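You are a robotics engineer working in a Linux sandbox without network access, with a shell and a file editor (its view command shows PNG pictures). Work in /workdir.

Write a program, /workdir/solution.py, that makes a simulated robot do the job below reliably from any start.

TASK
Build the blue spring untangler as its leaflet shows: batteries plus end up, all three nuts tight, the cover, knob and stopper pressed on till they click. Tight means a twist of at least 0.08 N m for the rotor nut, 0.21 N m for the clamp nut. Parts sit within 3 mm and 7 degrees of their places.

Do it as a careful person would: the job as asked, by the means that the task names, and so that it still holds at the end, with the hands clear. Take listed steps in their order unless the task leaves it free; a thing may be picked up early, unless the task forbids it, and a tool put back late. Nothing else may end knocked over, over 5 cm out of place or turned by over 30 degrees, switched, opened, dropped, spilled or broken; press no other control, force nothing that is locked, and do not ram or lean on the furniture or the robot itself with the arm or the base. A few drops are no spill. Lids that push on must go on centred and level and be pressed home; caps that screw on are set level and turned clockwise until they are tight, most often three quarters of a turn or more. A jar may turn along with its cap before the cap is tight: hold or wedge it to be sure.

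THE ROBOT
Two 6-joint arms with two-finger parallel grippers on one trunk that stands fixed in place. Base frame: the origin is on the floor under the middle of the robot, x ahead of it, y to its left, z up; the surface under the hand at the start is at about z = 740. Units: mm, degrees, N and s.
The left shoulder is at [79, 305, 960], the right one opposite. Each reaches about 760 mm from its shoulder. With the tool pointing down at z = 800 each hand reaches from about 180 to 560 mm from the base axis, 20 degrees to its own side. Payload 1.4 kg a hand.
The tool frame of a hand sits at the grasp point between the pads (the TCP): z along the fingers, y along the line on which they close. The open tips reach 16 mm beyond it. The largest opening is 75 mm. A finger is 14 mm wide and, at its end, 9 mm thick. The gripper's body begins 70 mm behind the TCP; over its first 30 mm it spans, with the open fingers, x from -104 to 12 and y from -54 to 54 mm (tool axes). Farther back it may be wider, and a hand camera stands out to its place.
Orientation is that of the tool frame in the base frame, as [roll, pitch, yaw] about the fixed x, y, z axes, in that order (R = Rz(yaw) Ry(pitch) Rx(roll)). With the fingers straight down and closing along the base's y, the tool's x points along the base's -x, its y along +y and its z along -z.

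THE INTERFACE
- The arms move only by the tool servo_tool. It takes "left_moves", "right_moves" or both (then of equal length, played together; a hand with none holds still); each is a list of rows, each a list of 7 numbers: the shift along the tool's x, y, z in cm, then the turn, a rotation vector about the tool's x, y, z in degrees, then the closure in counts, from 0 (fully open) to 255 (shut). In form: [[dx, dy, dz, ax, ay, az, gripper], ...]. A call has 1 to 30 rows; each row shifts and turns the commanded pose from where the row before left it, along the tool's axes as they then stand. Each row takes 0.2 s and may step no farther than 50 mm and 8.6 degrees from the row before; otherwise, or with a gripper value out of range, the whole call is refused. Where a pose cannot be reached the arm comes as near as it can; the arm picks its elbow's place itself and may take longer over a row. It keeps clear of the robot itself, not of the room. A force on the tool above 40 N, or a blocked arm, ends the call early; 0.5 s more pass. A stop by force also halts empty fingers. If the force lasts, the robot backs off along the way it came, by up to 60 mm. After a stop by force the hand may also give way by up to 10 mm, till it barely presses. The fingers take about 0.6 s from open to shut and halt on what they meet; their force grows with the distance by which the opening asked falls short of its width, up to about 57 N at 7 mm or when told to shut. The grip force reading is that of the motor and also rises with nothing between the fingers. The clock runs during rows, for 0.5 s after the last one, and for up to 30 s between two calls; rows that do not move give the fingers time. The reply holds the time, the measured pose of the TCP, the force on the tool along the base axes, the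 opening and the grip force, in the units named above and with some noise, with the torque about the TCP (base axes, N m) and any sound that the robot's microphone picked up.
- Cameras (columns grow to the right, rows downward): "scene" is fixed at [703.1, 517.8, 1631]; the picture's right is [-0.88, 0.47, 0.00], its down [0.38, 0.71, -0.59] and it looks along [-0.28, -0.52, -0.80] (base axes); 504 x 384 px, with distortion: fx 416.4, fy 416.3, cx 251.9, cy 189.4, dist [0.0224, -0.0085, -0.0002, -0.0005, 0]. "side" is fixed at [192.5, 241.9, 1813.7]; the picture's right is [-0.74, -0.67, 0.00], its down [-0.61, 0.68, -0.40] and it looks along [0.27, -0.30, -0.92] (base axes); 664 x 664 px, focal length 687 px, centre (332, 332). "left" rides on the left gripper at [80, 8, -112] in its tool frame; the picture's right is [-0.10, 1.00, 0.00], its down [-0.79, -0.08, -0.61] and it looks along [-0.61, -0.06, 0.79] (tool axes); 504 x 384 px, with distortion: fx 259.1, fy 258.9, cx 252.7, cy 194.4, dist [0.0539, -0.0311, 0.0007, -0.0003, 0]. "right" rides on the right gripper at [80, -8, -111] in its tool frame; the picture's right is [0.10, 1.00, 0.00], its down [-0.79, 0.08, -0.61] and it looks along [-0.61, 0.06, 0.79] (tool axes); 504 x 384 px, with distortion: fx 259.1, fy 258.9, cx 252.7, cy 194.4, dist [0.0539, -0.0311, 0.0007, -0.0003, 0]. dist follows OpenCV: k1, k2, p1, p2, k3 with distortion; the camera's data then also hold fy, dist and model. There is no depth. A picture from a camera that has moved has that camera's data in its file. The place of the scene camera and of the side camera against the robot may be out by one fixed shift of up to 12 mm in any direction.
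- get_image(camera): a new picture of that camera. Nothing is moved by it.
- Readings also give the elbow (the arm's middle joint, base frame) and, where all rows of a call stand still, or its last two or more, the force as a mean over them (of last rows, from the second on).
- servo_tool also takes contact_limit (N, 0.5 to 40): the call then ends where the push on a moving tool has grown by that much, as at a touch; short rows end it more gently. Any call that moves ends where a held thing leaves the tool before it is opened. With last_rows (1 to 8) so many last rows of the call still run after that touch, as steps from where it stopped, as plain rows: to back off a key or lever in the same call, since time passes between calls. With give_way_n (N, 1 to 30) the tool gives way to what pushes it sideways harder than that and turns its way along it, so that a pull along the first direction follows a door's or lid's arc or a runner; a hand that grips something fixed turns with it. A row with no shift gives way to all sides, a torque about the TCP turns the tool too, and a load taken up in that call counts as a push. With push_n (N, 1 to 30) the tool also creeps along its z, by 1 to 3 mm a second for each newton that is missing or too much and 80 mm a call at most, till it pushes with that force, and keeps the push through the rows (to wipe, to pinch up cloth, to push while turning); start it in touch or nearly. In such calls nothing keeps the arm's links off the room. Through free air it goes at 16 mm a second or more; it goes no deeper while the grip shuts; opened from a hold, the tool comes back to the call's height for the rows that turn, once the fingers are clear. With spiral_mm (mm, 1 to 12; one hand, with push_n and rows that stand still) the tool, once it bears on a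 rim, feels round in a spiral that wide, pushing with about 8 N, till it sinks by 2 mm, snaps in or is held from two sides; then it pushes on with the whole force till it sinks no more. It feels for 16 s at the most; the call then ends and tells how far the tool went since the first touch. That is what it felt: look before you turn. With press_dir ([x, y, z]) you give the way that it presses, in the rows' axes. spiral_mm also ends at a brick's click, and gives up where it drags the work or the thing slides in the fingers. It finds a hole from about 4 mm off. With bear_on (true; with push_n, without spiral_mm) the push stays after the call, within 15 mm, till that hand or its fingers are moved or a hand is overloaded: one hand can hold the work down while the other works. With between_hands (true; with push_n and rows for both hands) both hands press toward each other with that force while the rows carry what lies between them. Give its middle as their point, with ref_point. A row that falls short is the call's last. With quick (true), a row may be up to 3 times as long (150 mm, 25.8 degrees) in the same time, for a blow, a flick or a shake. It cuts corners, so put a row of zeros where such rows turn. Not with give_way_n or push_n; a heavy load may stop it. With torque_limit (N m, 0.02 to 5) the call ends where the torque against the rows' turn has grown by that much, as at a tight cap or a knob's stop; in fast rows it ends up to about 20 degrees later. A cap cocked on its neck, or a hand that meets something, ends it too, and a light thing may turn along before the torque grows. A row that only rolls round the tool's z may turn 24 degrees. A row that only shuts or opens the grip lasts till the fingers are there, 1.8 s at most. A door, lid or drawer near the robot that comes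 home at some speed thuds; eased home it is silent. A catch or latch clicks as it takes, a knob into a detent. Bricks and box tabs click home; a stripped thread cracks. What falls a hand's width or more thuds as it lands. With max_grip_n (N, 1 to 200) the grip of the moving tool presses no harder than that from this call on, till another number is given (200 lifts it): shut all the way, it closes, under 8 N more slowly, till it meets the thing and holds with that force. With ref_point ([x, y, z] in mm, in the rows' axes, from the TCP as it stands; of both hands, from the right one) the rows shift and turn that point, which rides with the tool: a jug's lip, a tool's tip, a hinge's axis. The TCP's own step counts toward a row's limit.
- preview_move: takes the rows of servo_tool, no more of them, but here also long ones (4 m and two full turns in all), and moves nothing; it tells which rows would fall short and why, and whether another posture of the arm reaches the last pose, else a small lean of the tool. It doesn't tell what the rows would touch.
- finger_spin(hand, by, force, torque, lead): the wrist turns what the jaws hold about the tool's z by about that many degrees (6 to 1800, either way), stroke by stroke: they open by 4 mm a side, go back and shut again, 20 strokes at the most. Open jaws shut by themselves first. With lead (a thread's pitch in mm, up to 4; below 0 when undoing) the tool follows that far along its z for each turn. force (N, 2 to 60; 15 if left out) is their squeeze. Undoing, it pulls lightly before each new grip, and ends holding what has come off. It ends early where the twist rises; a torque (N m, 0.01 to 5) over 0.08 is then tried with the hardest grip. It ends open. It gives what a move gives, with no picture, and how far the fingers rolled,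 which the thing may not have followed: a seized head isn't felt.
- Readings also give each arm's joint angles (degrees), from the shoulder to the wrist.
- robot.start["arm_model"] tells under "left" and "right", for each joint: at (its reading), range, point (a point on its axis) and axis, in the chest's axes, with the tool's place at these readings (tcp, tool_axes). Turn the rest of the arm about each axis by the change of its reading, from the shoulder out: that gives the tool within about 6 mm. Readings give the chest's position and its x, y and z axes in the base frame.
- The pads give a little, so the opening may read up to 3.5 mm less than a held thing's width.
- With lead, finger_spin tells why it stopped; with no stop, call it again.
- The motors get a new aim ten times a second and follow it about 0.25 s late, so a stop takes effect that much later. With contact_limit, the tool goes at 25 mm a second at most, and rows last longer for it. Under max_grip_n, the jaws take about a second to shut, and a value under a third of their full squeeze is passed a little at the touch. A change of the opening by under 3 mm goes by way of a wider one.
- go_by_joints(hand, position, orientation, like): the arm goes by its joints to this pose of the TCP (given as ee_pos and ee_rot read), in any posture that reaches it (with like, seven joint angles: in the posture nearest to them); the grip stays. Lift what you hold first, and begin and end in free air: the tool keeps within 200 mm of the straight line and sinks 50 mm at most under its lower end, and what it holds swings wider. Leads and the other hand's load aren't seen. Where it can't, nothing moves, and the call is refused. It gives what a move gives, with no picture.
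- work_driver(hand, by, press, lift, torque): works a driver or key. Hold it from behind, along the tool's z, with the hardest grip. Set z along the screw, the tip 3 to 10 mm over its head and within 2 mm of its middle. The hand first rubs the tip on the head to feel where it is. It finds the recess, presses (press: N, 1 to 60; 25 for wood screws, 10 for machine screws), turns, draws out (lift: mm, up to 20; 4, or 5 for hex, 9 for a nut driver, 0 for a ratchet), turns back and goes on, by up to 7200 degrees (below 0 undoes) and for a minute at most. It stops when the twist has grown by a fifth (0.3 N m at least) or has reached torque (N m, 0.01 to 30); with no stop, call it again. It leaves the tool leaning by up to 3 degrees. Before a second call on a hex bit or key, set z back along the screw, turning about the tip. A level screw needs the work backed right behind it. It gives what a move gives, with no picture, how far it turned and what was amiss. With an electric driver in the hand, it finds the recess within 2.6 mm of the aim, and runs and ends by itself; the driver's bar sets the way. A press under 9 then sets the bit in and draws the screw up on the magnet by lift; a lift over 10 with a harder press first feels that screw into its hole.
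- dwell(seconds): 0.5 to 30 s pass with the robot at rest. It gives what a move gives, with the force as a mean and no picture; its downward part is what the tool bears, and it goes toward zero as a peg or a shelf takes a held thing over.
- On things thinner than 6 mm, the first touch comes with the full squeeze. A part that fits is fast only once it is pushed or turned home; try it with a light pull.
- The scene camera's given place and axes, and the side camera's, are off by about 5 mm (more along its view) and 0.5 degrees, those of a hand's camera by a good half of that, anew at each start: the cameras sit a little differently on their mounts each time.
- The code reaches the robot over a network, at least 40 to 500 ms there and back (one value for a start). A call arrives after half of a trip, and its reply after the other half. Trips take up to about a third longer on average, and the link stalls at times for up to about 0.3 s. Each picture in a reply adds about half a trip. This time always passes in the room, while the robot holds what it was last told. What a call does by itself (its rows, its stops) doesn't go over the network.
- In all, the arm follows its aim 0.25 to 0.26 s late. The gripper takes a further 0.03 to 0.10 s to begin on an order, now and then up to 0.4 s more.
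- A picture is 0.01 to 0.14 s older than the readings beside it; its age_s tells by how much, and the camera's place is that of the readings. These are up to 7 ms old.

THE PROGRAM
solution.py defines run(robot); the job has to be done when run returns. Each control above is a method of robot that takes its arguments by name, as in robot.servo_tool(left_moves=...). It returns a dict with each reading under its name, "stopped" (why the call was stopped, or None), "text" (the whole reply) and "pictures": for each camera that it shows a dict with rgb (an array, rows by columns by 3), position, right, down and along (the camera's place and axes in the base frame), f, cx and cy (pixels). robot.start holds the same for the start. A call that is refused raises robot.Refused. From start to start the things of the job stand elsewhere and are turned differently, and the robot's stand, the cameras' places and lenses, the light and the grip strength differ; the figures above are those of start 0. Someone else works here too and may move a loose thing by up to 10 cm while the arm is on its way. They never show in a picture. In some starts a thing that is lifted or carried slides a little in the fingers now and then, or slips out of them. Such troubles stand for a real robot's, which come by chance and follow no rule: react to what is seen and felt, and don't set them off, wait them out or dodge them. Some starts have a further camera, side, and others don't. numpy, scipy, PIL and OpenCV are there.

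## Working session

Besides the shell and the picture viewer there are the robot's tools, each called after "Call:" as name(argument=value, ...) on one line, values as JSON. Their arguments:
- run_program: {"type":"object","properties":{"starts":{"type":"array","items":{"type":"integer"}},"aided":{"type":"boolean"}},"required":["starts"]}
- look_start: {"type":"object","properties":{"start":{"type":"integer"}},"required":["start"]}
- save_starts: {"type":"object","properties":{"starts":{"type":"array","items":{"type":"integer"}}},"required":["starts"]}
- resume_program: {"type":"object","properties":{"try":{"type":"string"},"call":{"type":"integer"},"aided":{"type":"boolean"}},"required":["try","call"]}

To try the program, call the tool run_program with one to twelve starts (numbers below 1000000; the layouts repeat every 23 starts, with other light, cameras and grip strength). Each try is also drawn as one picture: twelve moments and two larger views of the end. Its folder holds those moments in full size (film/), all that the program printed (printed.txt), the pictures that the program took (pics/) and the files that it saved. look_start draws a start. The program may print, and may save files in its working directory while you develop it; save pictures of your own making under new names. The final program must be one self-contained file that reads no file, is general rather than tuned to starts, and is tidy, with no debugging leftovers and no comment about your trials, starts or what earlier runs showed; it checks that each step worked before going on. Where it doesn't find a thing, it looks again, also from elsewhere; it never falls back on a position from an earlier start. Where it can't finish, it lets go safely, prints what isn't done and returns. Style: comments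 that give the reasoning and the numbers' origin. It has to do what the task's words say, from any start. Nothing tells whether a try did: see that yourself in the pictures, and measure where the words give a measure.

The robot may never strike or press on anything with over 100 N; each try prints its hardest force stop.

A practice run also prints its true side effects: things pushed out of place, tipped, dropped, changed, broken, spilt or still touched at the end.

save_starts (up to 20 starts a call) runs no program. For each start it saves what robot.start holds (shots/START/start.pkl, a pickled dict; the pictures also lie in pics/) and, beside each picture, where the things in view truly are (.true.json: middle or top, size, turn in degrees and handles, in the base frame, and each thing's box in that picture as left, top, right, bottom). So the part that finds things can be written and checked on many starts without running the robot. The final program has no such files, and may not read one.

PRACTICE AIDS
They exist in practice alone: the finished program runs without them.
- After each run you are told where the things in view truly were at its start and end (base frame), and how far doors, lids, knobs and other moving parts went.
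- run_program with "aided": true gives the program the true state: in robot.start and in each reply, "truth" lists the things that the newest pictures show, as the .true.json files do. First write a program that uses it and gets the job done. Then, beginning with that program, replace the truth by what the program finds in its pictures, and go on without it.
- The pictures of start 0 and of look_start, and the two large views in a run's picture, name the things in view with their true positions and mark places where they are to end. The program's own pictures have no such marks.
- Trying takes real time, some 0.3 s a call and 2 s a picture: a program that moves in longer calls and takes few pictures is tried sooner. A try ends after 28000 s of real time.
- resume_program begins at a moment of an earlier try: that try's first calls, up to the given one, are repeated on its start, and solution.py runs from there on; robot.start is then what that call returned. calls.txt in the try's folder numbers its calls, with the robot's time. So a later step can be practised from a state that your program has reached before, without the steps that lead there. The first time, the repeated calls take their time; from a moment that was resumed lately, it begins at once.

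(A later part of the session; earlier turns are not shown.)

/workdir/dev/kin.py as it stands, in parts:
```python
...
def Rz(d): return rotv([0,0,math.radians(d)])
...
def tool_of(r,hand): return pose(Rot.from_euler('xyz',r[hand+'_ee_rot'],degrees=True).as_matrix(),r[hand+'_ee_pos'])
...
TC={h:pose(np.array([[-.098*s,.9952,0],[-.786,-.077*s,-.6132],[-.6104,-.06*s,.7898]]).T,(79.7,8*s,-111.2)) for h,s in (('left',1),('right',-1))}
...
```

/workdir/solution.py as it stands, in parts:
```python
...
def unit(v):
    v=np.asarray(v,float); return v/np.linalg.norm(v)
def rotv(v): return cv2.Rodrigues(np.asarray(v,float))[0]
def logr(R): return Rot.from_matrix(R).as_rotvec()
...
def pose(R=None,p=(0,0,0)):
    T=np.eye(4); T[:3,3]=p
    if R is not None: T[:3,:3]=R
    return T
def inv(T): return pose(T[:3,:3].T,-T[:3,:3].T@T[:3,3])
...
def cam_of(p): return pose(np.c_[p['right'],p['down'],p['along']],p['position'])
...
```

View /workdir/v/a.png

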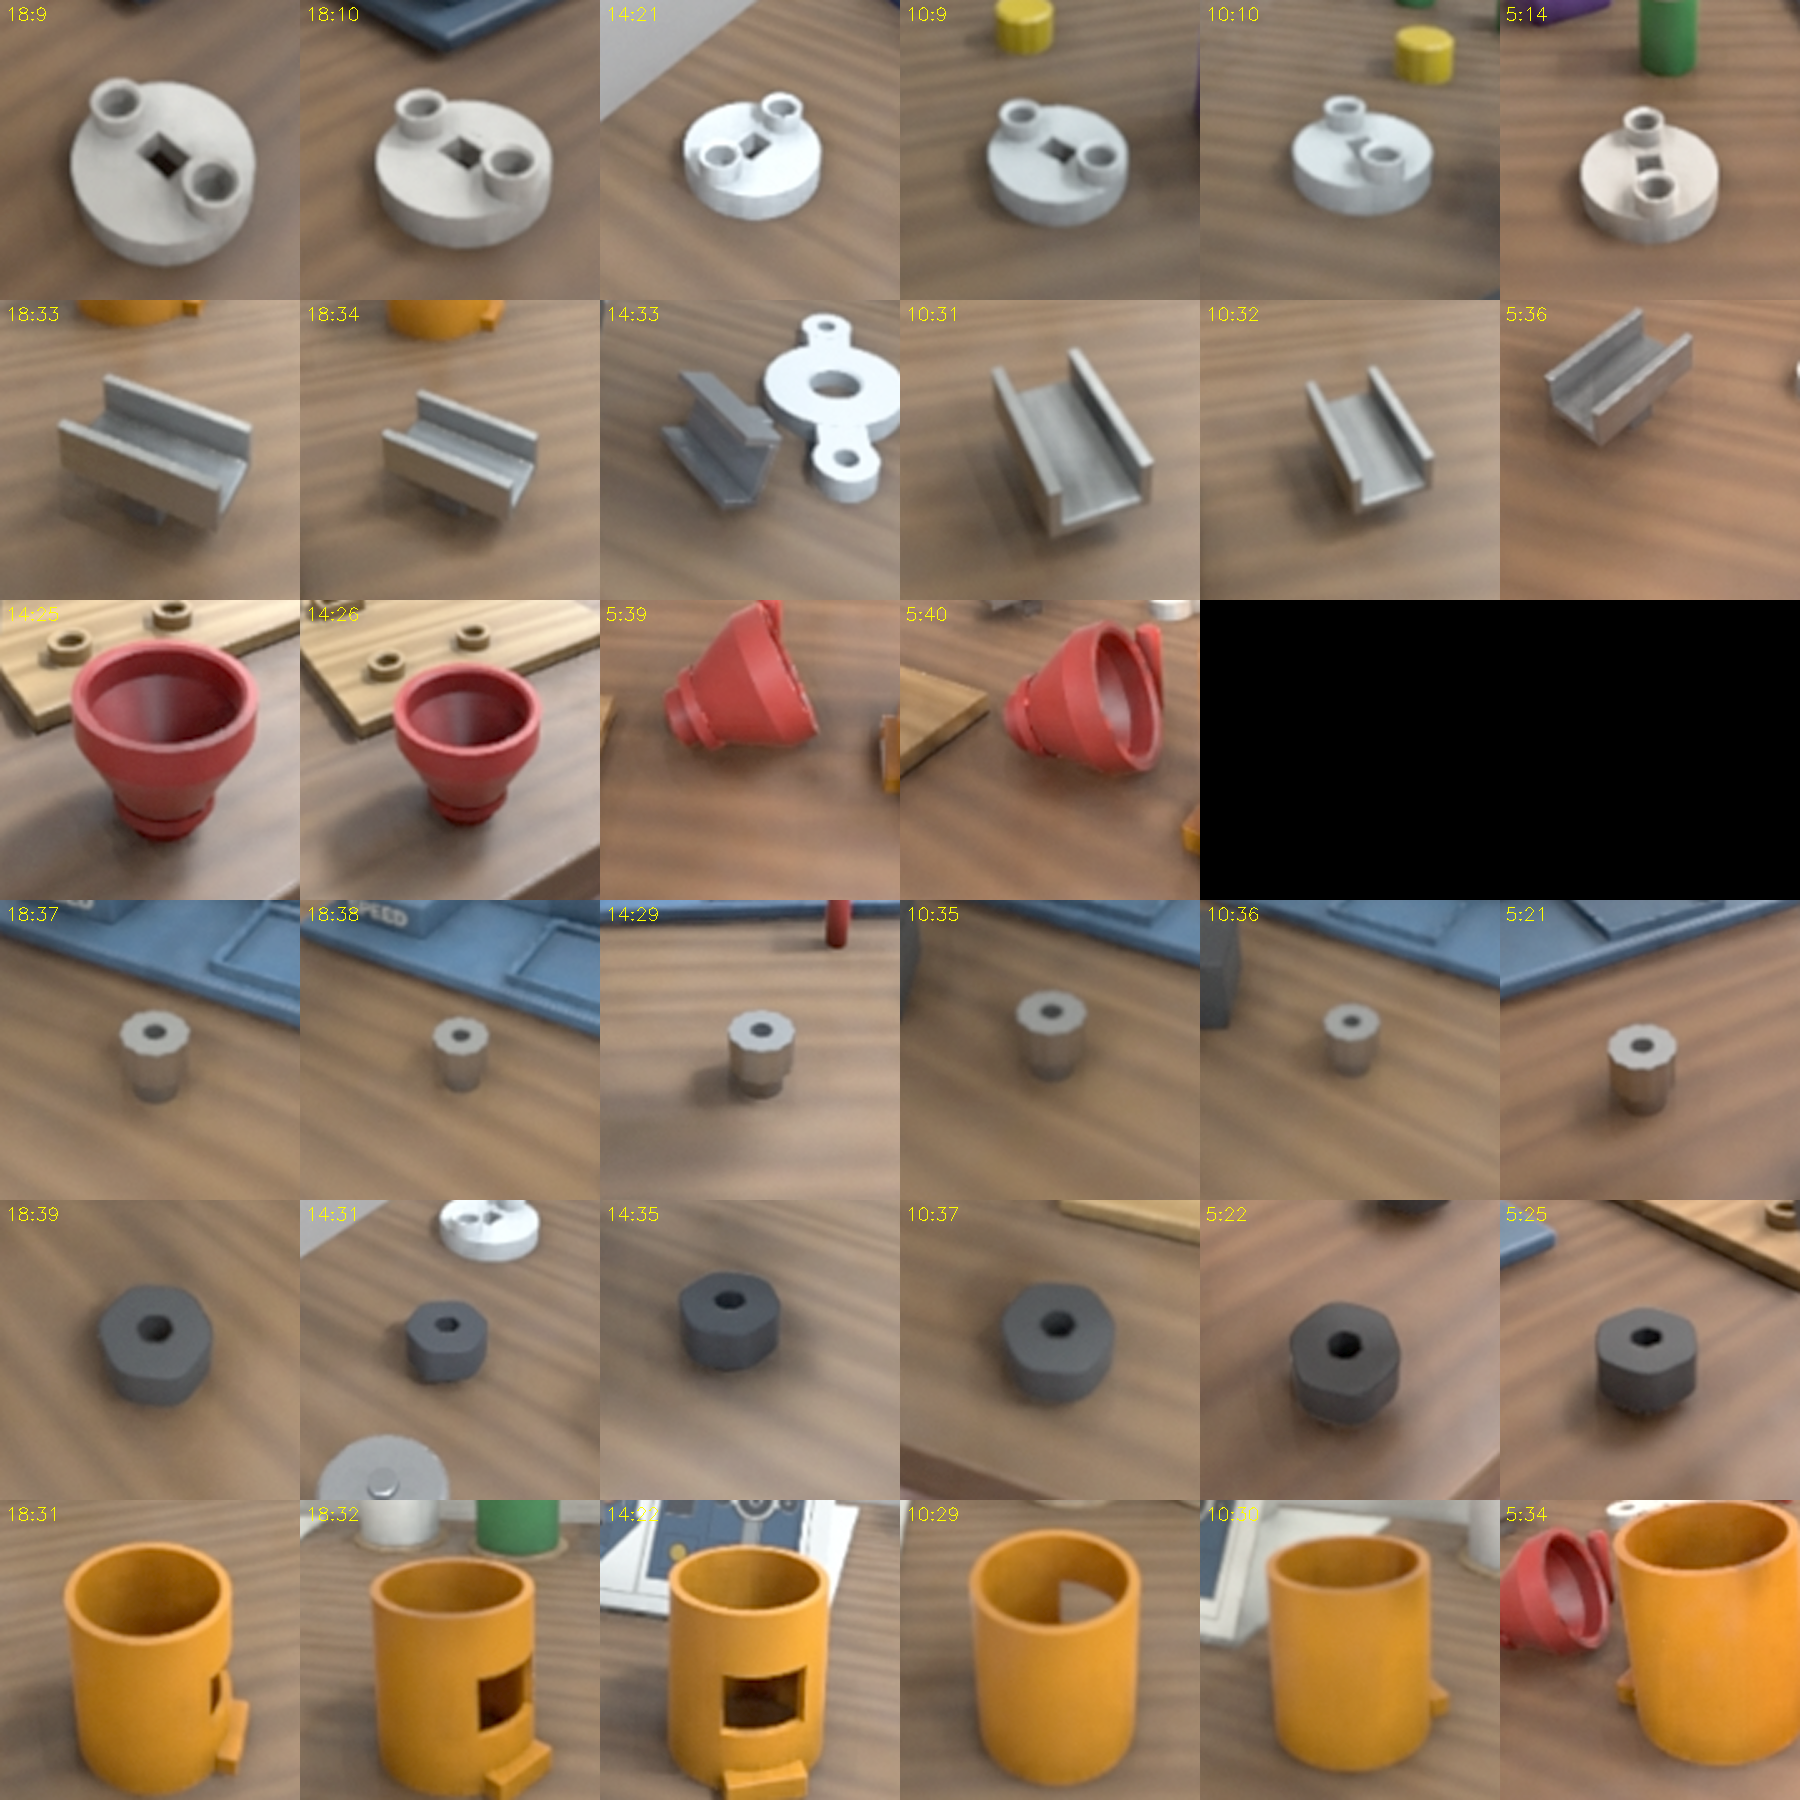

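View /workdir/v/b.png

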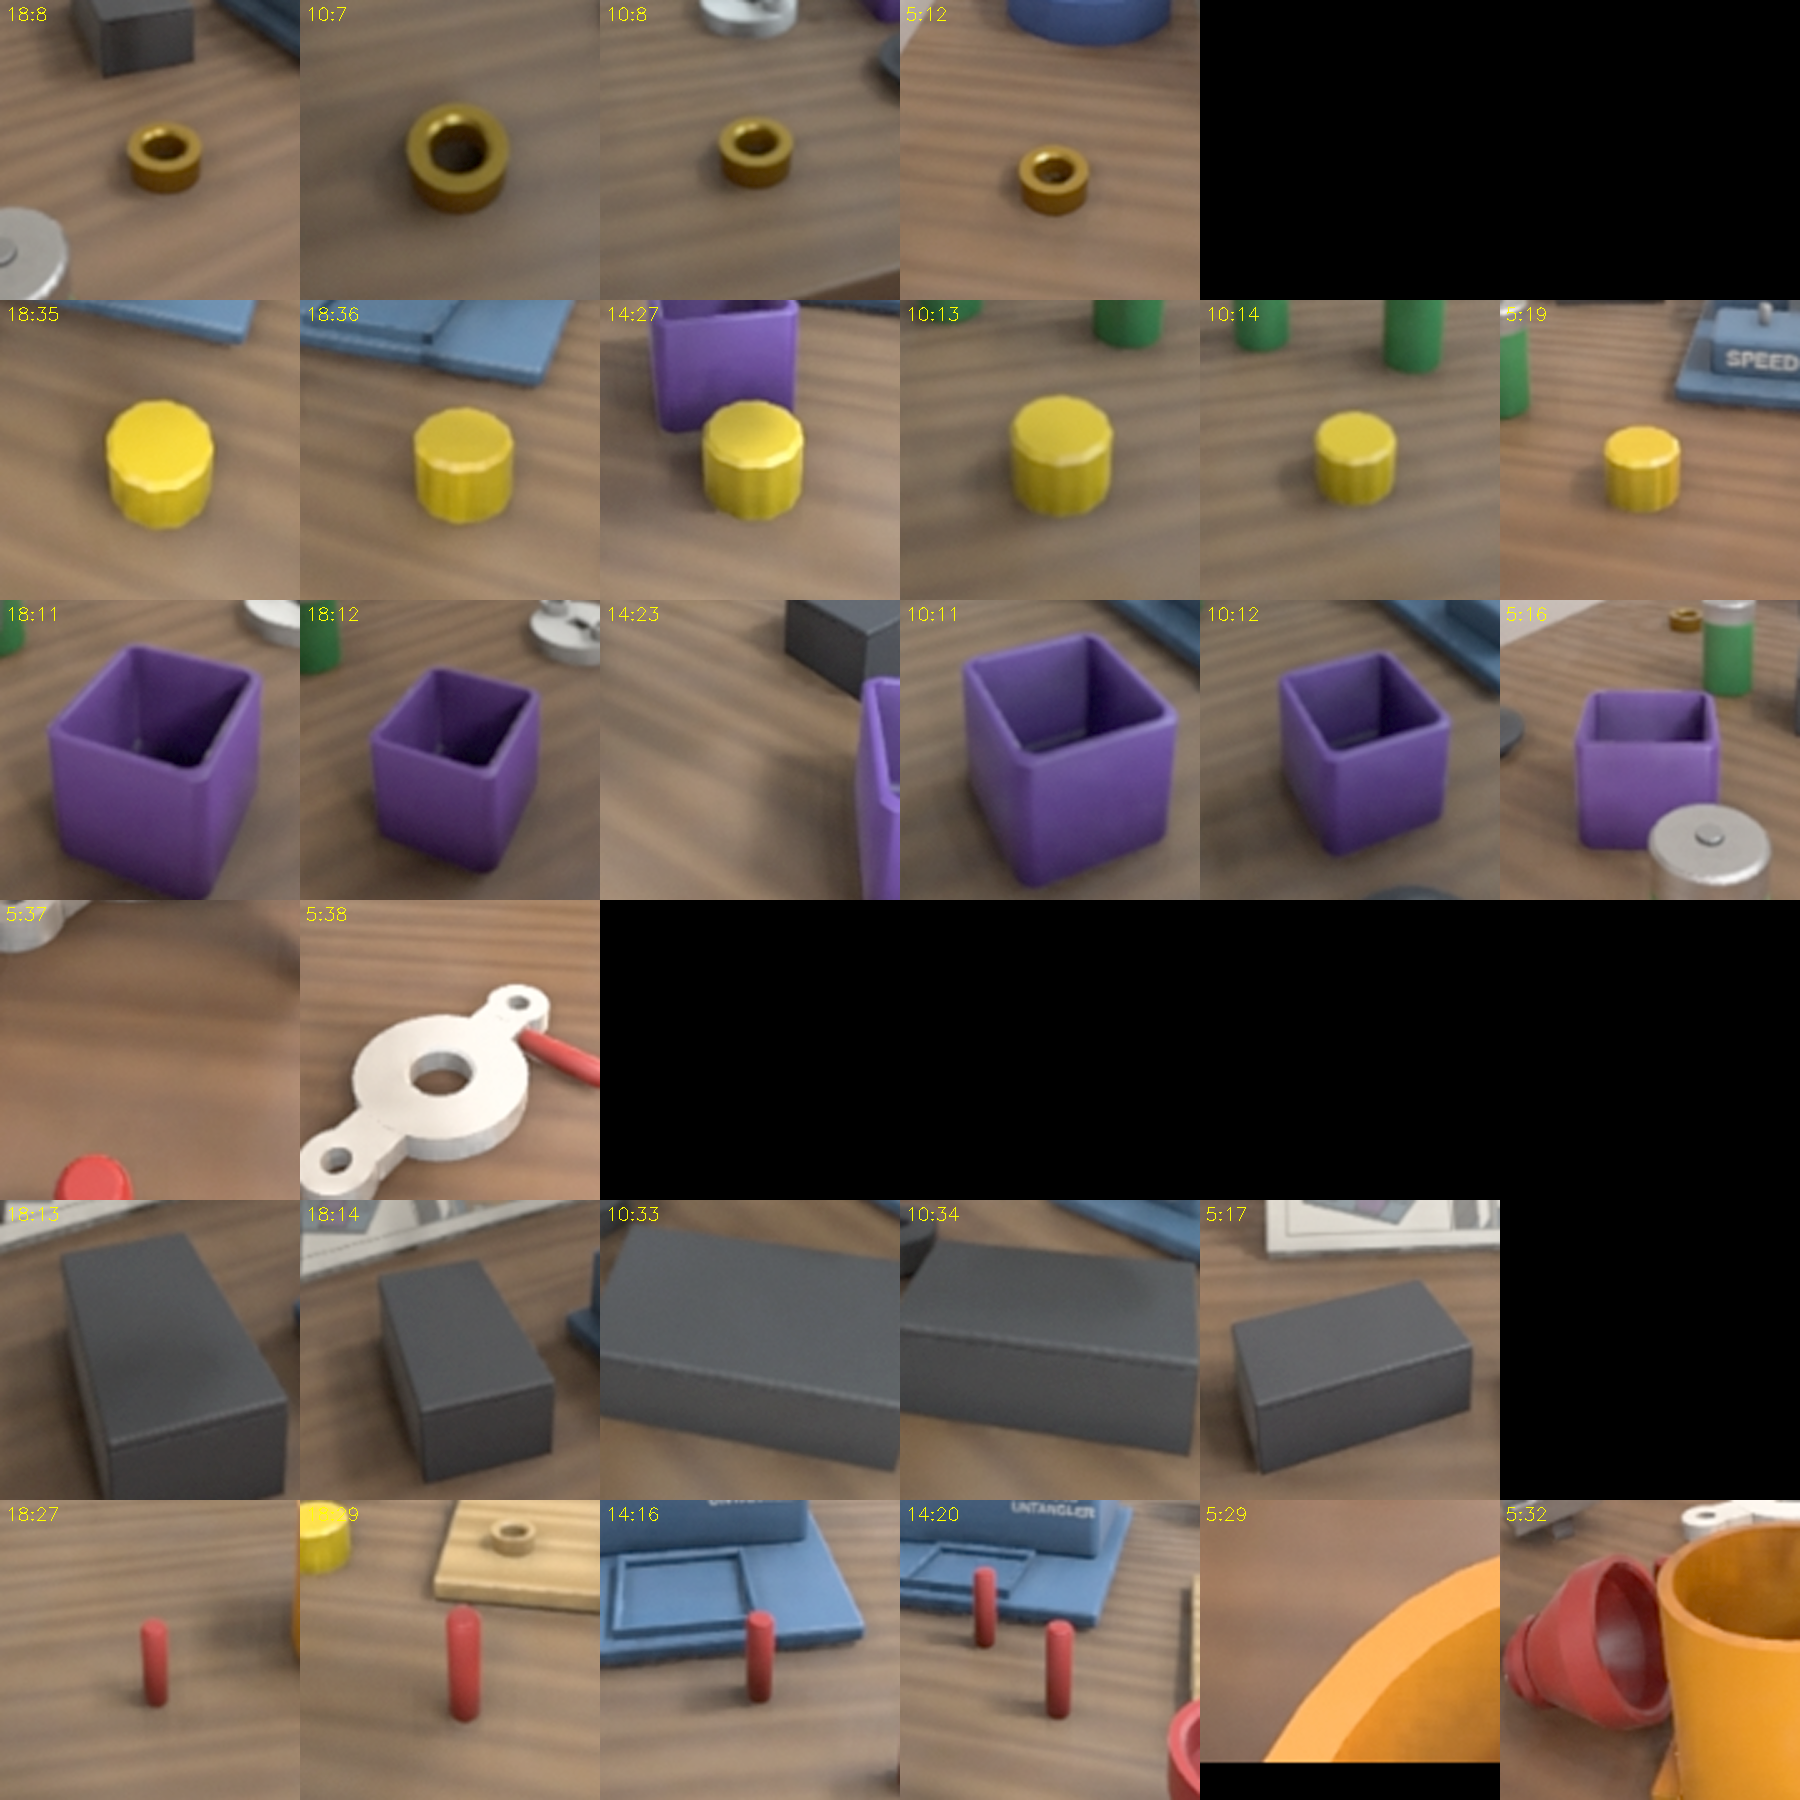

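```bash
cd /workdir
cat > dev/vis.py <<'E'
# ---------------------------------------------------------------- meshes
def move(T, P):
    return np.asarray(P) @ T[:3, :3].T + T[:3, 3]


class Mesh:
    """Triangles (for what hides what) and edges (for what shows in a picture)."""

    def __init__(self, *pieces):
        V, F, n = [], [], 0
        for v, f in pieces:
            V.append(v)
            F.append(f + n)
            n += len(v)
        self.V, self.F = np.vstack(V), np.vstack(F)
        a, b, c = (self.V[self.F[:, k]] for k in range(3))
        N = np.cross(b - a, c - a)
        area = np.linalg.norm(N, axis=1)
        self.F, self.N = self.F[area > 1e-6], (N / np.maximum(area, 1e-9)[:, None])[area > 1e-6]
        sides = {}
        for k, f in enumerate(self.F.tolist()):
            for i, j in ((0, 1), (1, 2), (2, 0)):
                sides.setdefault((min(f[i], f[j]), max(f[i], f[j])), []).append(k)
        E = np.array([e + tuple(fs) for e, fs in sides.items() if len(fs) == 2])
        bend = (self.N[E[:, 2]] * self.N[E[:, 3]]).sum(1)
        self.E, self.crease = E[bend < 0.99995], bend[bend < 0.99995] < 0.6
        self.lines = np.zeros((0, 2, 3))
        self.keep = None


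def loft(rings, closed=True, tube=False):
    """Skin over rings that run anticlockwise, from the bottom up the outside."""
    m, n = len(rings), len(rings[0])
    F = []
    for i in range(m if tube else m - 1):
        for j in range(n if closed else n - 1):
            a, b, c, d = i * n + j, i * n + (j + 1) % n, (i + 1) % m * n + (j + 1) % n, (i + 1) % m * n + j
            F += [(a, b, c), (a, c, d)]
    if not tube:
        for j in range(1, n - 1):
            F += [(0, j + 1, j), ((m - 1) * n, (m - 1) * n + j, (m - 1) * n + j + 1)]
    elif not closed:
        for i in range(1, m - 1):
            F += [(0, i * n, (i + 1) * n), (n - 1, (i + 2) * n - 1, (i + 1) * n - 1)]
    return np.vstack(rings).astype(float), np.array(F)


def lathe(profile, at=(0, 0), tube=False, n=32, arc=None):
    a = np.radians(np.linspace(*arc, n) if arc else np.arange(n) * 360 / n)
    return loft([np.c_[at[0] + r * np.cos(a), at[1] + r * np.sin(a), np.full(n, z)] for r, z in profile], not arc, tube)


def block(x0, x1, y0, y1, profile, corner=0.0, tube=False):
    """A rectangle swept along a profile of (inset, height), with round corners if asked."""
    rings = []
    for inset, z in profile:
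        r = max(corner - inset, 0.05) if corner else 0.0
        ring = []
        for k, (x, y) in enumerate(((x1, y1), (x0, y1), (x0, y0), (x1, y0))):
            sx, sy = (1, -1, -1, 1)[k], (1, 1, -1, -1)[k]
            for a in np.radians(90 * k + np.linspace(0, 90, 4)) if corner else [0.0]:
                ring.append((x - sx * (inset + r) + r * math.cos(a), y - sy * (inset + r) + r * math.sin(a), z))
        rings.append(np.array(ring))
    return loft(rings, True, tube)


def eased(r, z0, z1, e, sign=-1):
    """Side profile from z0 to z1 whose upper edge is rounded with radius e."""
    return [(r, z0)] + [(r + sign * e * (1 - math.cos(a)), z1 - e + e * math.sin(a)) for a in np.radians([0, 30, 60, 90])]


# ---------------------------------------------------------------- pictures
class View:
    """One picture with its lens; T is the camera's pose."""

    def __init__(self, pic, T=None):
        self.rgb = pic['rgb']
        self.T = cam_of(pic) if T is None else T
        self.f = np.array([pic['f'], pic.get('fy', pic['f'])])
        self.c = np.array([pic['cx'], pic['cy']])
        self.dist = np.array(pic.get('dist', np.zeros(5)), float)
        self.size = np.array(self.rgb.shape[1::-1])
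        self.hidden = np.zeros(self.rgb.shape[:2], np.uint8)
        # the root evens out edges in light and shade; hue differences count double
        root = np.sqrt(cv2.GaussianBlur(self.rgb.astype(np.float32), (0, 0), 0.55) + 8) * 12
        grey = root.mean(2, keepdims=True)
        self.img = grey * 0.7 + (root - grey) * 1.6

    def pixel(self, P):
        """Pixels of points given in the camera's frame."""
        x, y = (P[:, :2] / np.maximum(P[:, 2:], 1.0)).T
        k1, k2, p1, p2, k3 = self.dist
        r = np.minimum(x * x + y * y, 2.0)
        g = 1 + r * (k1 + r * (k2 + r * k3))
        return np.c_[x * g + 2 * p1 * x * y + p2 * (r + 2 * x * x), y * g + p1 * (r + 2 * y * y) + 2 * p2 * x * y] * self.f + self.c

    def rays(self, uv):
        """Directions in the camera's frame through pixels."""
        uv = np.atleast_2d(uv).astype(float)
        d = np.c_[(uv - self.c) / self.f, np.ones(len(uv))]
        for _ in range(4):
            d[:, :2] += (uv - self.pixel(d * 100)) / self.f
        return d

    def on_plane(self, uv, z):
        d = self.rays(uv) @ self.T[:3, :3].T
        return self.T[:3, 3] + d * ((z - self.T[2, 3]) / np.minimum(d[:, 2], -1e-3))[:, None]

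    def sample(self, img, uv):
        uv = uv.astype(np.float32)
        return cv2.remap(img, uv[..., 0], uv[..., 1], cv2.INTER_LINEAR, borderMode=cv2.BORDER_REPLICATE)

    def free(self, uv):
        ok = ((uv > 2) & (uv < self.size - 3)).all(1)
        ij = np.clip(uv + 0.5, 0, self.size - 1).astype(int)
        return ok & (self.hidden[ij[:, 1], ij[:, 0]] == 0)

    def paint(self, mesh, T, mask=None, value=1):
        """Fill the mesh's outline; T is its pose in the camera's frame."""
        mask = np.zeros_like(self.hidden) if mask is None else mask
        V = move(T, mesh.V)
        uv = np.clip(self.pixel(V) * 16, -3e4, 3e4).round().astype(np.int32)
        front = ((mesh.N @ T[:3, :3].T) * V[mesh.F[:, 0]]).sum(1) < 0
        for f in mesh.F[front & (V[mesh.F, 2] > 15).all(1)]:
            cv2.fillConvexPoly(mask, uv[f], value, 8, 4)
        return mask


def covered(P, mesh, T, slack=0.6):
    """Which of the points P (camera frame) lie behind the mesh at pose T."""
    tri = move(T, mesh.V)[mesh.F]
    N = mesh.N @ T[:3, :3].T
    d = (N * tri[:, 0]).sum(1)
    use = (d < 0) & (tri[:, :, 2] > 5).all(1)
    if not len(P) or not use.any():
        return np.zeros(len(P), bool)
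    uv, at = tri[use, :, :2] / tri[use, :, 2:], P[:, :2] / P[:, 2:]
    use[use] = (uv.max(1) > at.min(0)).all(1) & (uv.min(1) < at.max(0)).all(1)
    tri, N, d, P = tri[use], N[use].astype(np.float32), d[use].astype(np.float32), P.astype(np.float32)
    hit = (P * (1 - slack / np.linalg.norm(P, axis=1, keepdims=True))) @ N.T < d - 0.05
    for k in range(3):
        hit &= P @ np.cross(tri[:, k], tri[:, (k + 1) % 3]).T.astype(np.float32) < 0
    return hit.any(1)


def edge_points(view, mesh, T, others=(), step=3.0):
    """Points (mesh frame) on the edges that the camera sees, their directions, and which are outline."""
    eye = inv(T)[:3, 3]
    front = (mesh.N * (eye - mesh.V[mesh.F[:, 0]])).sum(1) > 0
    fa, fb = front[mesh.E[:, 2]], front[mesh.E[:, 3]]
    use = (fa != fb) | (fa & fb & mesh.crease)
    seg = np.vstack([mesh.V[mesh.E[use, :2]], mesh.lines])
    outline = np.r_[(fa != fb)[use], np.zeros(len(mesh.lines), bool)]
    A, B = move(T, seg[:, 0]), move(T, seg[:, 1])
    length = np.minimum(np.linalg.norm(view.pixel(A) - view.pixel(B), axis=1), 600) * (np.minimum(A[:, 2], B[:, 2]) > 20)
    total = np.cumsum(length)
    s = np.arange(step / 2, total[-1] if len(total) else 0, step)
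    k = np.searchsorted(total, s)
    t = (1 - (total[k] - s) / length[k])[:, None]
    P, D = seg[k, 0] * (1 - t) + seg[k, 1] * t, seg[k, 1] - seg[k, 0]
    C = move(T, P)
    ok = view.free(view.pixel(C))
    if mesh.keep:
        ok &= mesh.keep(P)
    for m, X in ((mesh, T),) + tuple(others):
        ok[ok] = ~covered(C[ok], m, X)
    mesh.last = (np.where(use)[0], k[ok], t[ok])
    return P[ok], D[ok] / np.linalg.norm(D[ok], axis=1, keepdims=True), outline[k][ok]


def edge_frame(view, T, P, D):
    """Pixels of edge points, the edges' normals in the picture, and the pixel shift per mm (camera axes)."""
    C = move(T, P)
    uv = view.pixel(C)
    G = np.stack([view.pixel(C + 0.1 * e) - uv for e in np.eye(3)], 2) * 10
    t = np.einsum('nij,nj->ni', G, D @ T[:3, :3].T)
    t /= np.linalg.norm(t, axis=1, keepdims=True) + 1e-9
    n = np.c_[-t[:, 1], t[:, 0]]
    return uv, n, np.einsum('ni,nij->nj', n, G)


def edge_peaks(view, uv, n, reach):
    """Along each normal: the offsets (px) of the sharpest changes of colour, and their strengths."""
    s = np.arange(-reach - 1, reach + 1.01, 0.5)
    line = uv[:, None] + s[None, :, None] * n[:, None]
    t = np.c_[n[:, 1], -n[:, 0]][:, None]
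    prof = sum(view.sample(view.img, line + k * t) for k in (-1.2, 0, 1.2)) / 3
    g = np.linalg.norm(prof[:, 2:] - prof[:, :-2], axis=2)
    a, b, c = g[:, :-2], g[:, 1:-1], g[:, 2:]
    peak = (b > a) & (b >= c)
    where = s[2:-2] + 0.25 * (a - c) / np.minimum(a - 2 * b + c, -1e-6) * peak
    return where, b * peak


def twist(x):
    return pose(rotv(x[3:]), x[:3])


def untwist(T):
    return np.r_[T[:3, 3], logr(T[:3, :3])]


def fit_pose(view, mesh, T, prior, others=(), start=None, sigmas=(3, 2, 1.2, 0.7), step=3.0):
    """Pose of the mesh in the camera's frame that lays its edges on the picture's.

    T is the expected pose and prior its information matrix (mesh axes, mm and rad).
    Returns the pose, the information that the picture gave, and the share of edge points that found an edge.
    """
    X = T if start is None else start
    H, share = np.zeros((6, 6)), 0.0
    for sigma in sigmas:
        P, D, outline = edge_points(view, mesh, X, others, step)
        if len(P) < 8:
            return X, np.zeros((6, 6)), 0.0
        uv, n, G = edge_frame(view, X, P, D)
        where, power = edge_peaks(view, uv, n, math.ceil(2.5 * sigma))
        like = power ** 2 / (power ** 2 + 25) * np.sqrt(power / 10)
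        G = G @ X[:3, :3]
        J = np.c_[G, np.cross(P, G)]
        gap = untwist(inv(T) @ X)
        x = np.zeros(6)
        for k in range(5):
            e = where - (J @ x)[:, None]
            w = like * np.exp(-0.5 * (e / (sigma * (1 - 0.08 * k))) ** 2)
            mass = w.sum(1)
            r = (w * e).sum(1) / (mass + 1e-9)
            # neighbouring points err together, hence one pixel for each and not the 0.3 px that they scatter
            weight = mass / (mass + 0.3) * np.where(outline, 1.0, 0.6) * step / 3 / max(sigma, 1.0)
            H = J.T @ (J * weight[:, None])
            x += np.linalg.solve(H + prior + 1e-6 * np.eye(6), J.T @ (weight * r) - prior @ (gap + x))
        X = X @ twist(x)
        share = float(((power > 2.5) & (np.abs(e) < 0.9)).any(1).mean())
    return X, H, share


def best_shift(view, mesh, T, reach, others=(), step=4.0):
    """Turn the camera (up to reach px) so that most of the mesh's edges lie on edges of their direction."""
    P, D, _ = edge_points(view, mesh, T, others, step)
    if len(P) < 8:
        return T, 0.0
    if not hasattr(view, 'steep'):
        soft = cv2.GaussianBlur(view.img, (0, 0), 0.8)
        gx, gy = cv2.Sobel(soft, -1, 1, 0, scale=0.125), cv2.Sobel(soft, -1, 0, 1, scale=0.125)
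        g = [np.linalg.norm(gx * math.cos(a) + gy * math.sin(a), axis=2) for a in np.arange(8) * math.pi / 8]
        g = [np.maximum(g[k] - g[(k + 4) % 8], 0) for k in range(8)]
        view.steep = np.array([cv2.GaussianBlur(x / (x + 4) * (view.hidden == 0), (0, 0), 1.0) for x in g], np.float32)
    uv, n, _ = edge_frame(view, T, P, D)
    bins = np.round(np.arctan2(n[:, 1], n[:, 0]) / (math.pi / 8)).astype(int) % 8
    padded = np.pad(view.steep, ((0, 0), (reach, reach), (reach, reach)))
    score = np.zeros((2 * reach + 1,) * 2, np.float32)
    for k, (u, v) in zip(bins, uv.round().astype(int)):
        score += padded[k, v:v + 2 * reach + 1, u:u + 2 * reach + 1]
    v, u = np.unravel_index(np.argmax(score), score.shape)
    a, b = (unit(r) for r in view.rays([uv.mean(0), uv.mean(0) + (u - reach, v - reach)]))
    return pose(rotv(np.cross(a, b))) @ T, float(score.max() / len(P))


def spread(mm, deg):
    """Information matrix of independent errors."""
    return np.diag(1 / np.r_[np.ones(3) * mm, np.radians(np.ones(3) * deg)] ** 2)
E
cat > dev/dbg.py <<'E'
def draw(view,items,k=3,crop=None,gamma=.75,others=()):
    im=cv2.resize((255*(view.rgb/255.)**gamma).astype('uint8'),None,fx=k,fy=k,interpolation=cv2.INTER_CUBIC)[...,::-1].copy()
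    for i,(m,T) in enumerate(items):
        P,D,o=edge_points(view,m,T,tuple(items[:i])+tuple(items[i+1:])+tuple(others),step=2.)
        for (u,v),oo in zip(view.pixel(move(T,P)),o): cv2.circle(im,(int(((u+.5)*k-.5)*16),int(((v+.5)*k-.5)*16)),10 if k<5 else 16,(0,255,0) if oo else (0,0,255),-1,cv2.LINE_AA,4)
    if crop is not None:
        x0,y0,x1,y1=[int(c*k) for c in crop];im=cv2.copyMakeBorder(im,2000,2000,2000,2000,0)[y0+2000:y0+2000+int((crop[3]-crop[1])*k+.5),x0+2000:x0+2000+int((crop[2]-crop[0])*k+.5)]
    return np.ascontiguousarray(im[::-1,::-1])
def sheet(ims,n,f):
    h=max(i.shape[0] for i in ims);w=max(i.shape[1] for i in ims)
    ims=[cv2.copyMakeBorder(i,0,h-i.shape[0],0,w-i.shape[1],0) for i in ims]
    ims+=[ims[0]*0]*(-len(ims)%n)
    cv2.imwrite(f,np.vstack([np.hstack(ims[i:i+n]) for i in range(0,len(ims),n)]))
np.set_printoptions(precision=2,suppress=True,linewidth=170)
E
cat > t6.py <<'E'
for f in ('kin','vis','dbg'): exec(open(f'dev/{f}.py').read())
LOG=pickle.load(open('runs/005_start0/log.pkl','rb'))
V=[View(l[1]['pictures']['right']) for l in LOG]
# manual picks in view 6 (picture 016), from the 5x crop turned by 180 deg
def px(x,y): return (40+(1800-x)/5-.5,(1250-y)/5-.5)
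v=V[6]
for n,x,y,z in (('plateFL',167,722,748),('plateB',925,212,748),('plateR',1488,1050,748),('hFL',735,535,784),('hFR',1580,1005,784),('hBR',1700,405,784),('hBL',1050,135,784),('hFLb',735,645,748),('hFRb',1420,1052,748),
 ('kFL',258,660,766),('kFR',490,815,766),('kBR',660,575,766),('kBL',440,443,766),('kpin',455,610,766),('bFL',527,265,786),('bFR',682,342,786),('bBR',862,97,786),('bBL',718,37,786),
 ('cFL',712,1088,751),('cBL',870,778,751),('cBR',1190,980,751),('sFL',1040,672,790),('sFR',1218,762,790),('sBR',1257,655,790),('sBL',1092,572,790),('postL',982,280,784),('postR',1580,555,784),('shaft',1265,410,784),('ringend',1320,600,784)):
    print(n,v.on_plane(px(x,y),z)[0]-[540,-156,740])
E
python3 t6.py
```

```text
plateFL [-69.1  193.41   8.  ]
plateB [139.57 131.07   8.  ]
plateR [ -4.52 -26.64   8.  ]
hFL [ -2.64 109.95  44.  ]
hFR [-11.38 -25.72  44.  ]
hBR [119.44 -36.75  44.  ]
hBL [140.73 102.37  44.  ]
hFLb [ -2.53 109.65   8.  ]
hFRb [-10.17 -17.56   8.  ]
kFL [-57.21 176.72  26.  ]
kFR [-59.09 123.49  26.  ]
kBR [ -6.36 124.09  26.  ]
kBL [ -1.85 181.04  26.  ]
kpin [-31.78 152.89  26.  ]
bFL [ 35.09 183.66  46.  ]
bFR [ 32.11 142.36  46.  ]
bBR [129.37 148.45  46.  ]
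bBL [134.99 194.11  46.  ]
cFL [-70.71  74.63  11.  ]
cBL [-15.12  74.58  11.  ]
cBR [-19.37  16.34  11.  ]
sFL [-4.81 53.17 50.  ]
sFR [-5.5  25.24 50.  ]
sBR [15.64 24.46 50.  ]
sBL [17.48 52.03 50.  ]
postL [82.79 96.97 44.  ]
postR [ 68.86 -19.8   44.  ]
shaft [75.52 35.32 44.  ]
ringend [36.32 17.19 44.  ]
```

```bash
cd /workdir; cat > t6.py <<'E'
for f in ('kin','vis','dbg'): exec(open(f'dev/{f}.py').read())
LOG=pickle.load(open('runs/005_start0/log.pkl','rb'))
V=[View(l[1]['pictures']['right']) for l in LOG]
print(V[6].on_plane((420,161),759),V[6].T,tool_of(LOG[6][0],'right')@TC['right'])
print(V[0].on_plane((435,145),759),V[0].on_plane((52,115),775),V[0].on_plane((124,137),749),V[0].on_plane((322,10),757),V[0].on_plane((237,200),800))
print(V[2].on_plane((100,188),775),V[2].on_plane((470,45),759),V[2].on_plane((452,175),765),V[2].on_plane((253,200),800))
E
python3 t6.py
```

```text
[[485.42 128.48 759.  ]] [[  -0.5     0.58    0.64  415.6 ]
 [   0.87    0.34    0.36 -113.9 ]
 [  -0.01    0.74   -0.68  975.6 ]
 [   0.      0.      0.      1.  ]] [[  -0.49    0.59    0.64  416.42]
 [   0.87    0.34    0.36 -113.93]
 [  -0.01    0.73   -0.68  971.6 ]
 [   0.      0.      0.      1.  ]]
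[[449.32  69.69 759.  ]] [[ 538.7  -322.61  775.  ]] [[ 562.24 -266.75  749.  ]] [[ 379.8  -115.89  757.  ]] [[ 568.52 -127.49  800.  ]]
[[ 535.75 -320.81  775.  ]] [[450.47  69.28 759.  ]] [[597.7  100.24 765.  ]] [[ 563.47 -137.87  800.  ]]
```

```bash
cd /workdir; cat > t6.py <<'E'
for f in ('kin','vis','dbg'): exec(open(f'dev/{f}.py').read())
from scipy.optimize import least_squares
LOG=pickle.load(open('runs/005_start0/log.pkl','rb'))
v=View(LOG[6][1]['pictures']['right']);sd=View(pickle.load(open('shots/0/start.pkl','rb'))['pictures']['side'])
p0=dict(px0=-121,px1=40,py0=-63,py1=136,pz=8,hx0=-62,hx1=38,hy0=-55,hy1=55,hz=44,kx0=-108,kx1=-62,ky0=75,ky1=120,kz=26,bx0=-35,bx1=35,by0=88,by1=122,bz=46,cx0=-115,cx1=-68,cy=25,cz=11,sx0=-60,sx1=-42,sy=12,sz=50,post=45,postz=120,shz=76)
def pts(p):
    g=lambda k:p[k]
    return dict(pFL=(p['px0'],p['py1'],p['pz']),pFR=(p['px0'],p['py0'],p['pz']),pBL=(p['px1'],p['py1'],p['pz']),
     hFL=(p['hx0'],p['hy1'],p['hz']),hFR=(p['hx0'],p['hy0'],p['hz']),hBL=(p['hx1'],p['hy1'],p['hz']),hBR=(p['hx1'],p['hy0'],p['hz']),hFLb=(p['hx0'],p['hy1'],p['pz']),hFRb=(p['hx0'],p['hy0'],p['pz']),
     **{n+a+b:(p[n+x],p[n+y],p[n+'z']) for n in 'kb' for a,x in (('F','x0'),('B','x1')) for b,y in (('R','y0'),('L','y1'))},
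     **{n+a+b:(p[n+x],s*p[n+'y'],p[n+'z']) for n in 'cs' for a,x in (('F','x0'),('B','x1')) for b,s in (('R',-1),('L',1))},
     postL=(0,p['post'],p['hz']),postR=(0,-p['post'],p['hz']),topL=(0,p['post'],p['postz']),topR=(0,-p['post'],p['postz']),sh=(0,0,p['shz']))
A=dict(pFL=(167,722),hFL=(735,535),hFR=(1580,1005),hBR=(1700,405),hBL=(1050,135),hFLb=(735,645),hFRb=(1420,1052),kFL=(258,660),kFR=(490,815),kBR=(660,575),kBL=(440,443),bFL=(527,265),bFR=(682,342),bBR=(862,97),bBL=(718,37),cFL=(712,1088),cBL=(870,778),cBR=(1190,980),sFL=(1040,672),sFR=(1218,762),sBR=(1257,655),sBL=(1092,572),postL=(982,280),postR=(1580,555),sh=(1325,290))
S=dict(pFR=(975,663),pFL=(668,985),pBL=(380,748),hBR=(695,415),hFR=(860,548),hFL=(688,730),hBL=(512,597),hFLb=(686,765),kBR=(662,785),kFR=(740,860),kFL=(667,930),kBL=(586,862),bBR=(462,648),bFR=(580,745),bFL=(525,805),bBL=(408,708),cBR=(828,652),cFR=(912,717),cFL=(830,800),cBL=(745,735),sBR=(765,590),sFR=(787,608),sFL=(750,648),sBL=(725,628),postR=(738,482),postL=(595,628),topR=(743,372),topL=(589,527),sh=(668,515))
K=list(p0)
def res(x):
    p=dict(zip(K,x));P=pts(p);B=pose(Rz(x[-7]),(x[-9],x[-8],740));T=v.T@twist(x[-6:])
    r=[(v.pixel(move(inv(T)@B,[P[k] for k in A]))-[(40+(1800-a)/5-.5,(1250-b)/5-.5) for a,b in A.values()]).ravel(),(sd.pixel(move(inv(sd.T)@B,[P[k] for k in S]))-[(a/4+170-.5,b/4+150-.5) for a,b in S.values()]).ravel(),[(p['pz']-8)*5],(x[:len(K)]-list(p0.values()))*.01]
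    return np.concatenate(r)
s=least_squares(res,np.r_[list(p0.values()),540,-156,0,np.zeros(6)],loss='soft_l1')
print({k:round(a,1) for k,a in zip(K,s.x.tolist())},s.x[-9:-3],np.degrees(s.x[-3:]),np.abs(s.fun).mean())
T=v.T@twist(s.x[-6:]);print((T@inv(TC['right']))[:3,3],(v.T@inv(TC['right']))[:3,3],np.degrees(logr(T[:3,:3]@v.T[:3,:3].T)))
E
python3 t6.py
```

```text
{'px0': -117.9, 'px1': 44.2, 'py0': -65.4, 'py1': 130.1, 'pz': 8.0, 'hx0': -58.9, 'hx1': 34.5, 'hy0': -56.5, 'hy1': 55.6, 'hz': 51.8, 'kx0': -104.3, 'kx1': -59.9, 'ky0': 71.0, 'ky1': 116.8, 'kz': 22.6, 'bx0': -28.8, 'bx1': 37.4, 'by0': 85.6, 'by1': 118.7, 'bz': 39.7, 'cx0': -115.0, 'cx1': -67.8, 'cy': 26.2, 'cz': 11.1, 'sx0': -57.1, 'sx1': -41.7, 'sy': 11.4, 'sz': 58.7, 'post': 45.7, 'postz': 140.6, 'shz': 82.2} [ 537.97 -151.94    0.3   -18.17  -19.87   -4.44] [11.08  1.61 -0.89] 0.41596043602683963
[475.58 -97.37 850.8 ] [500.39 -65.98 879.18] [-5.14  9.84  1.69]
```

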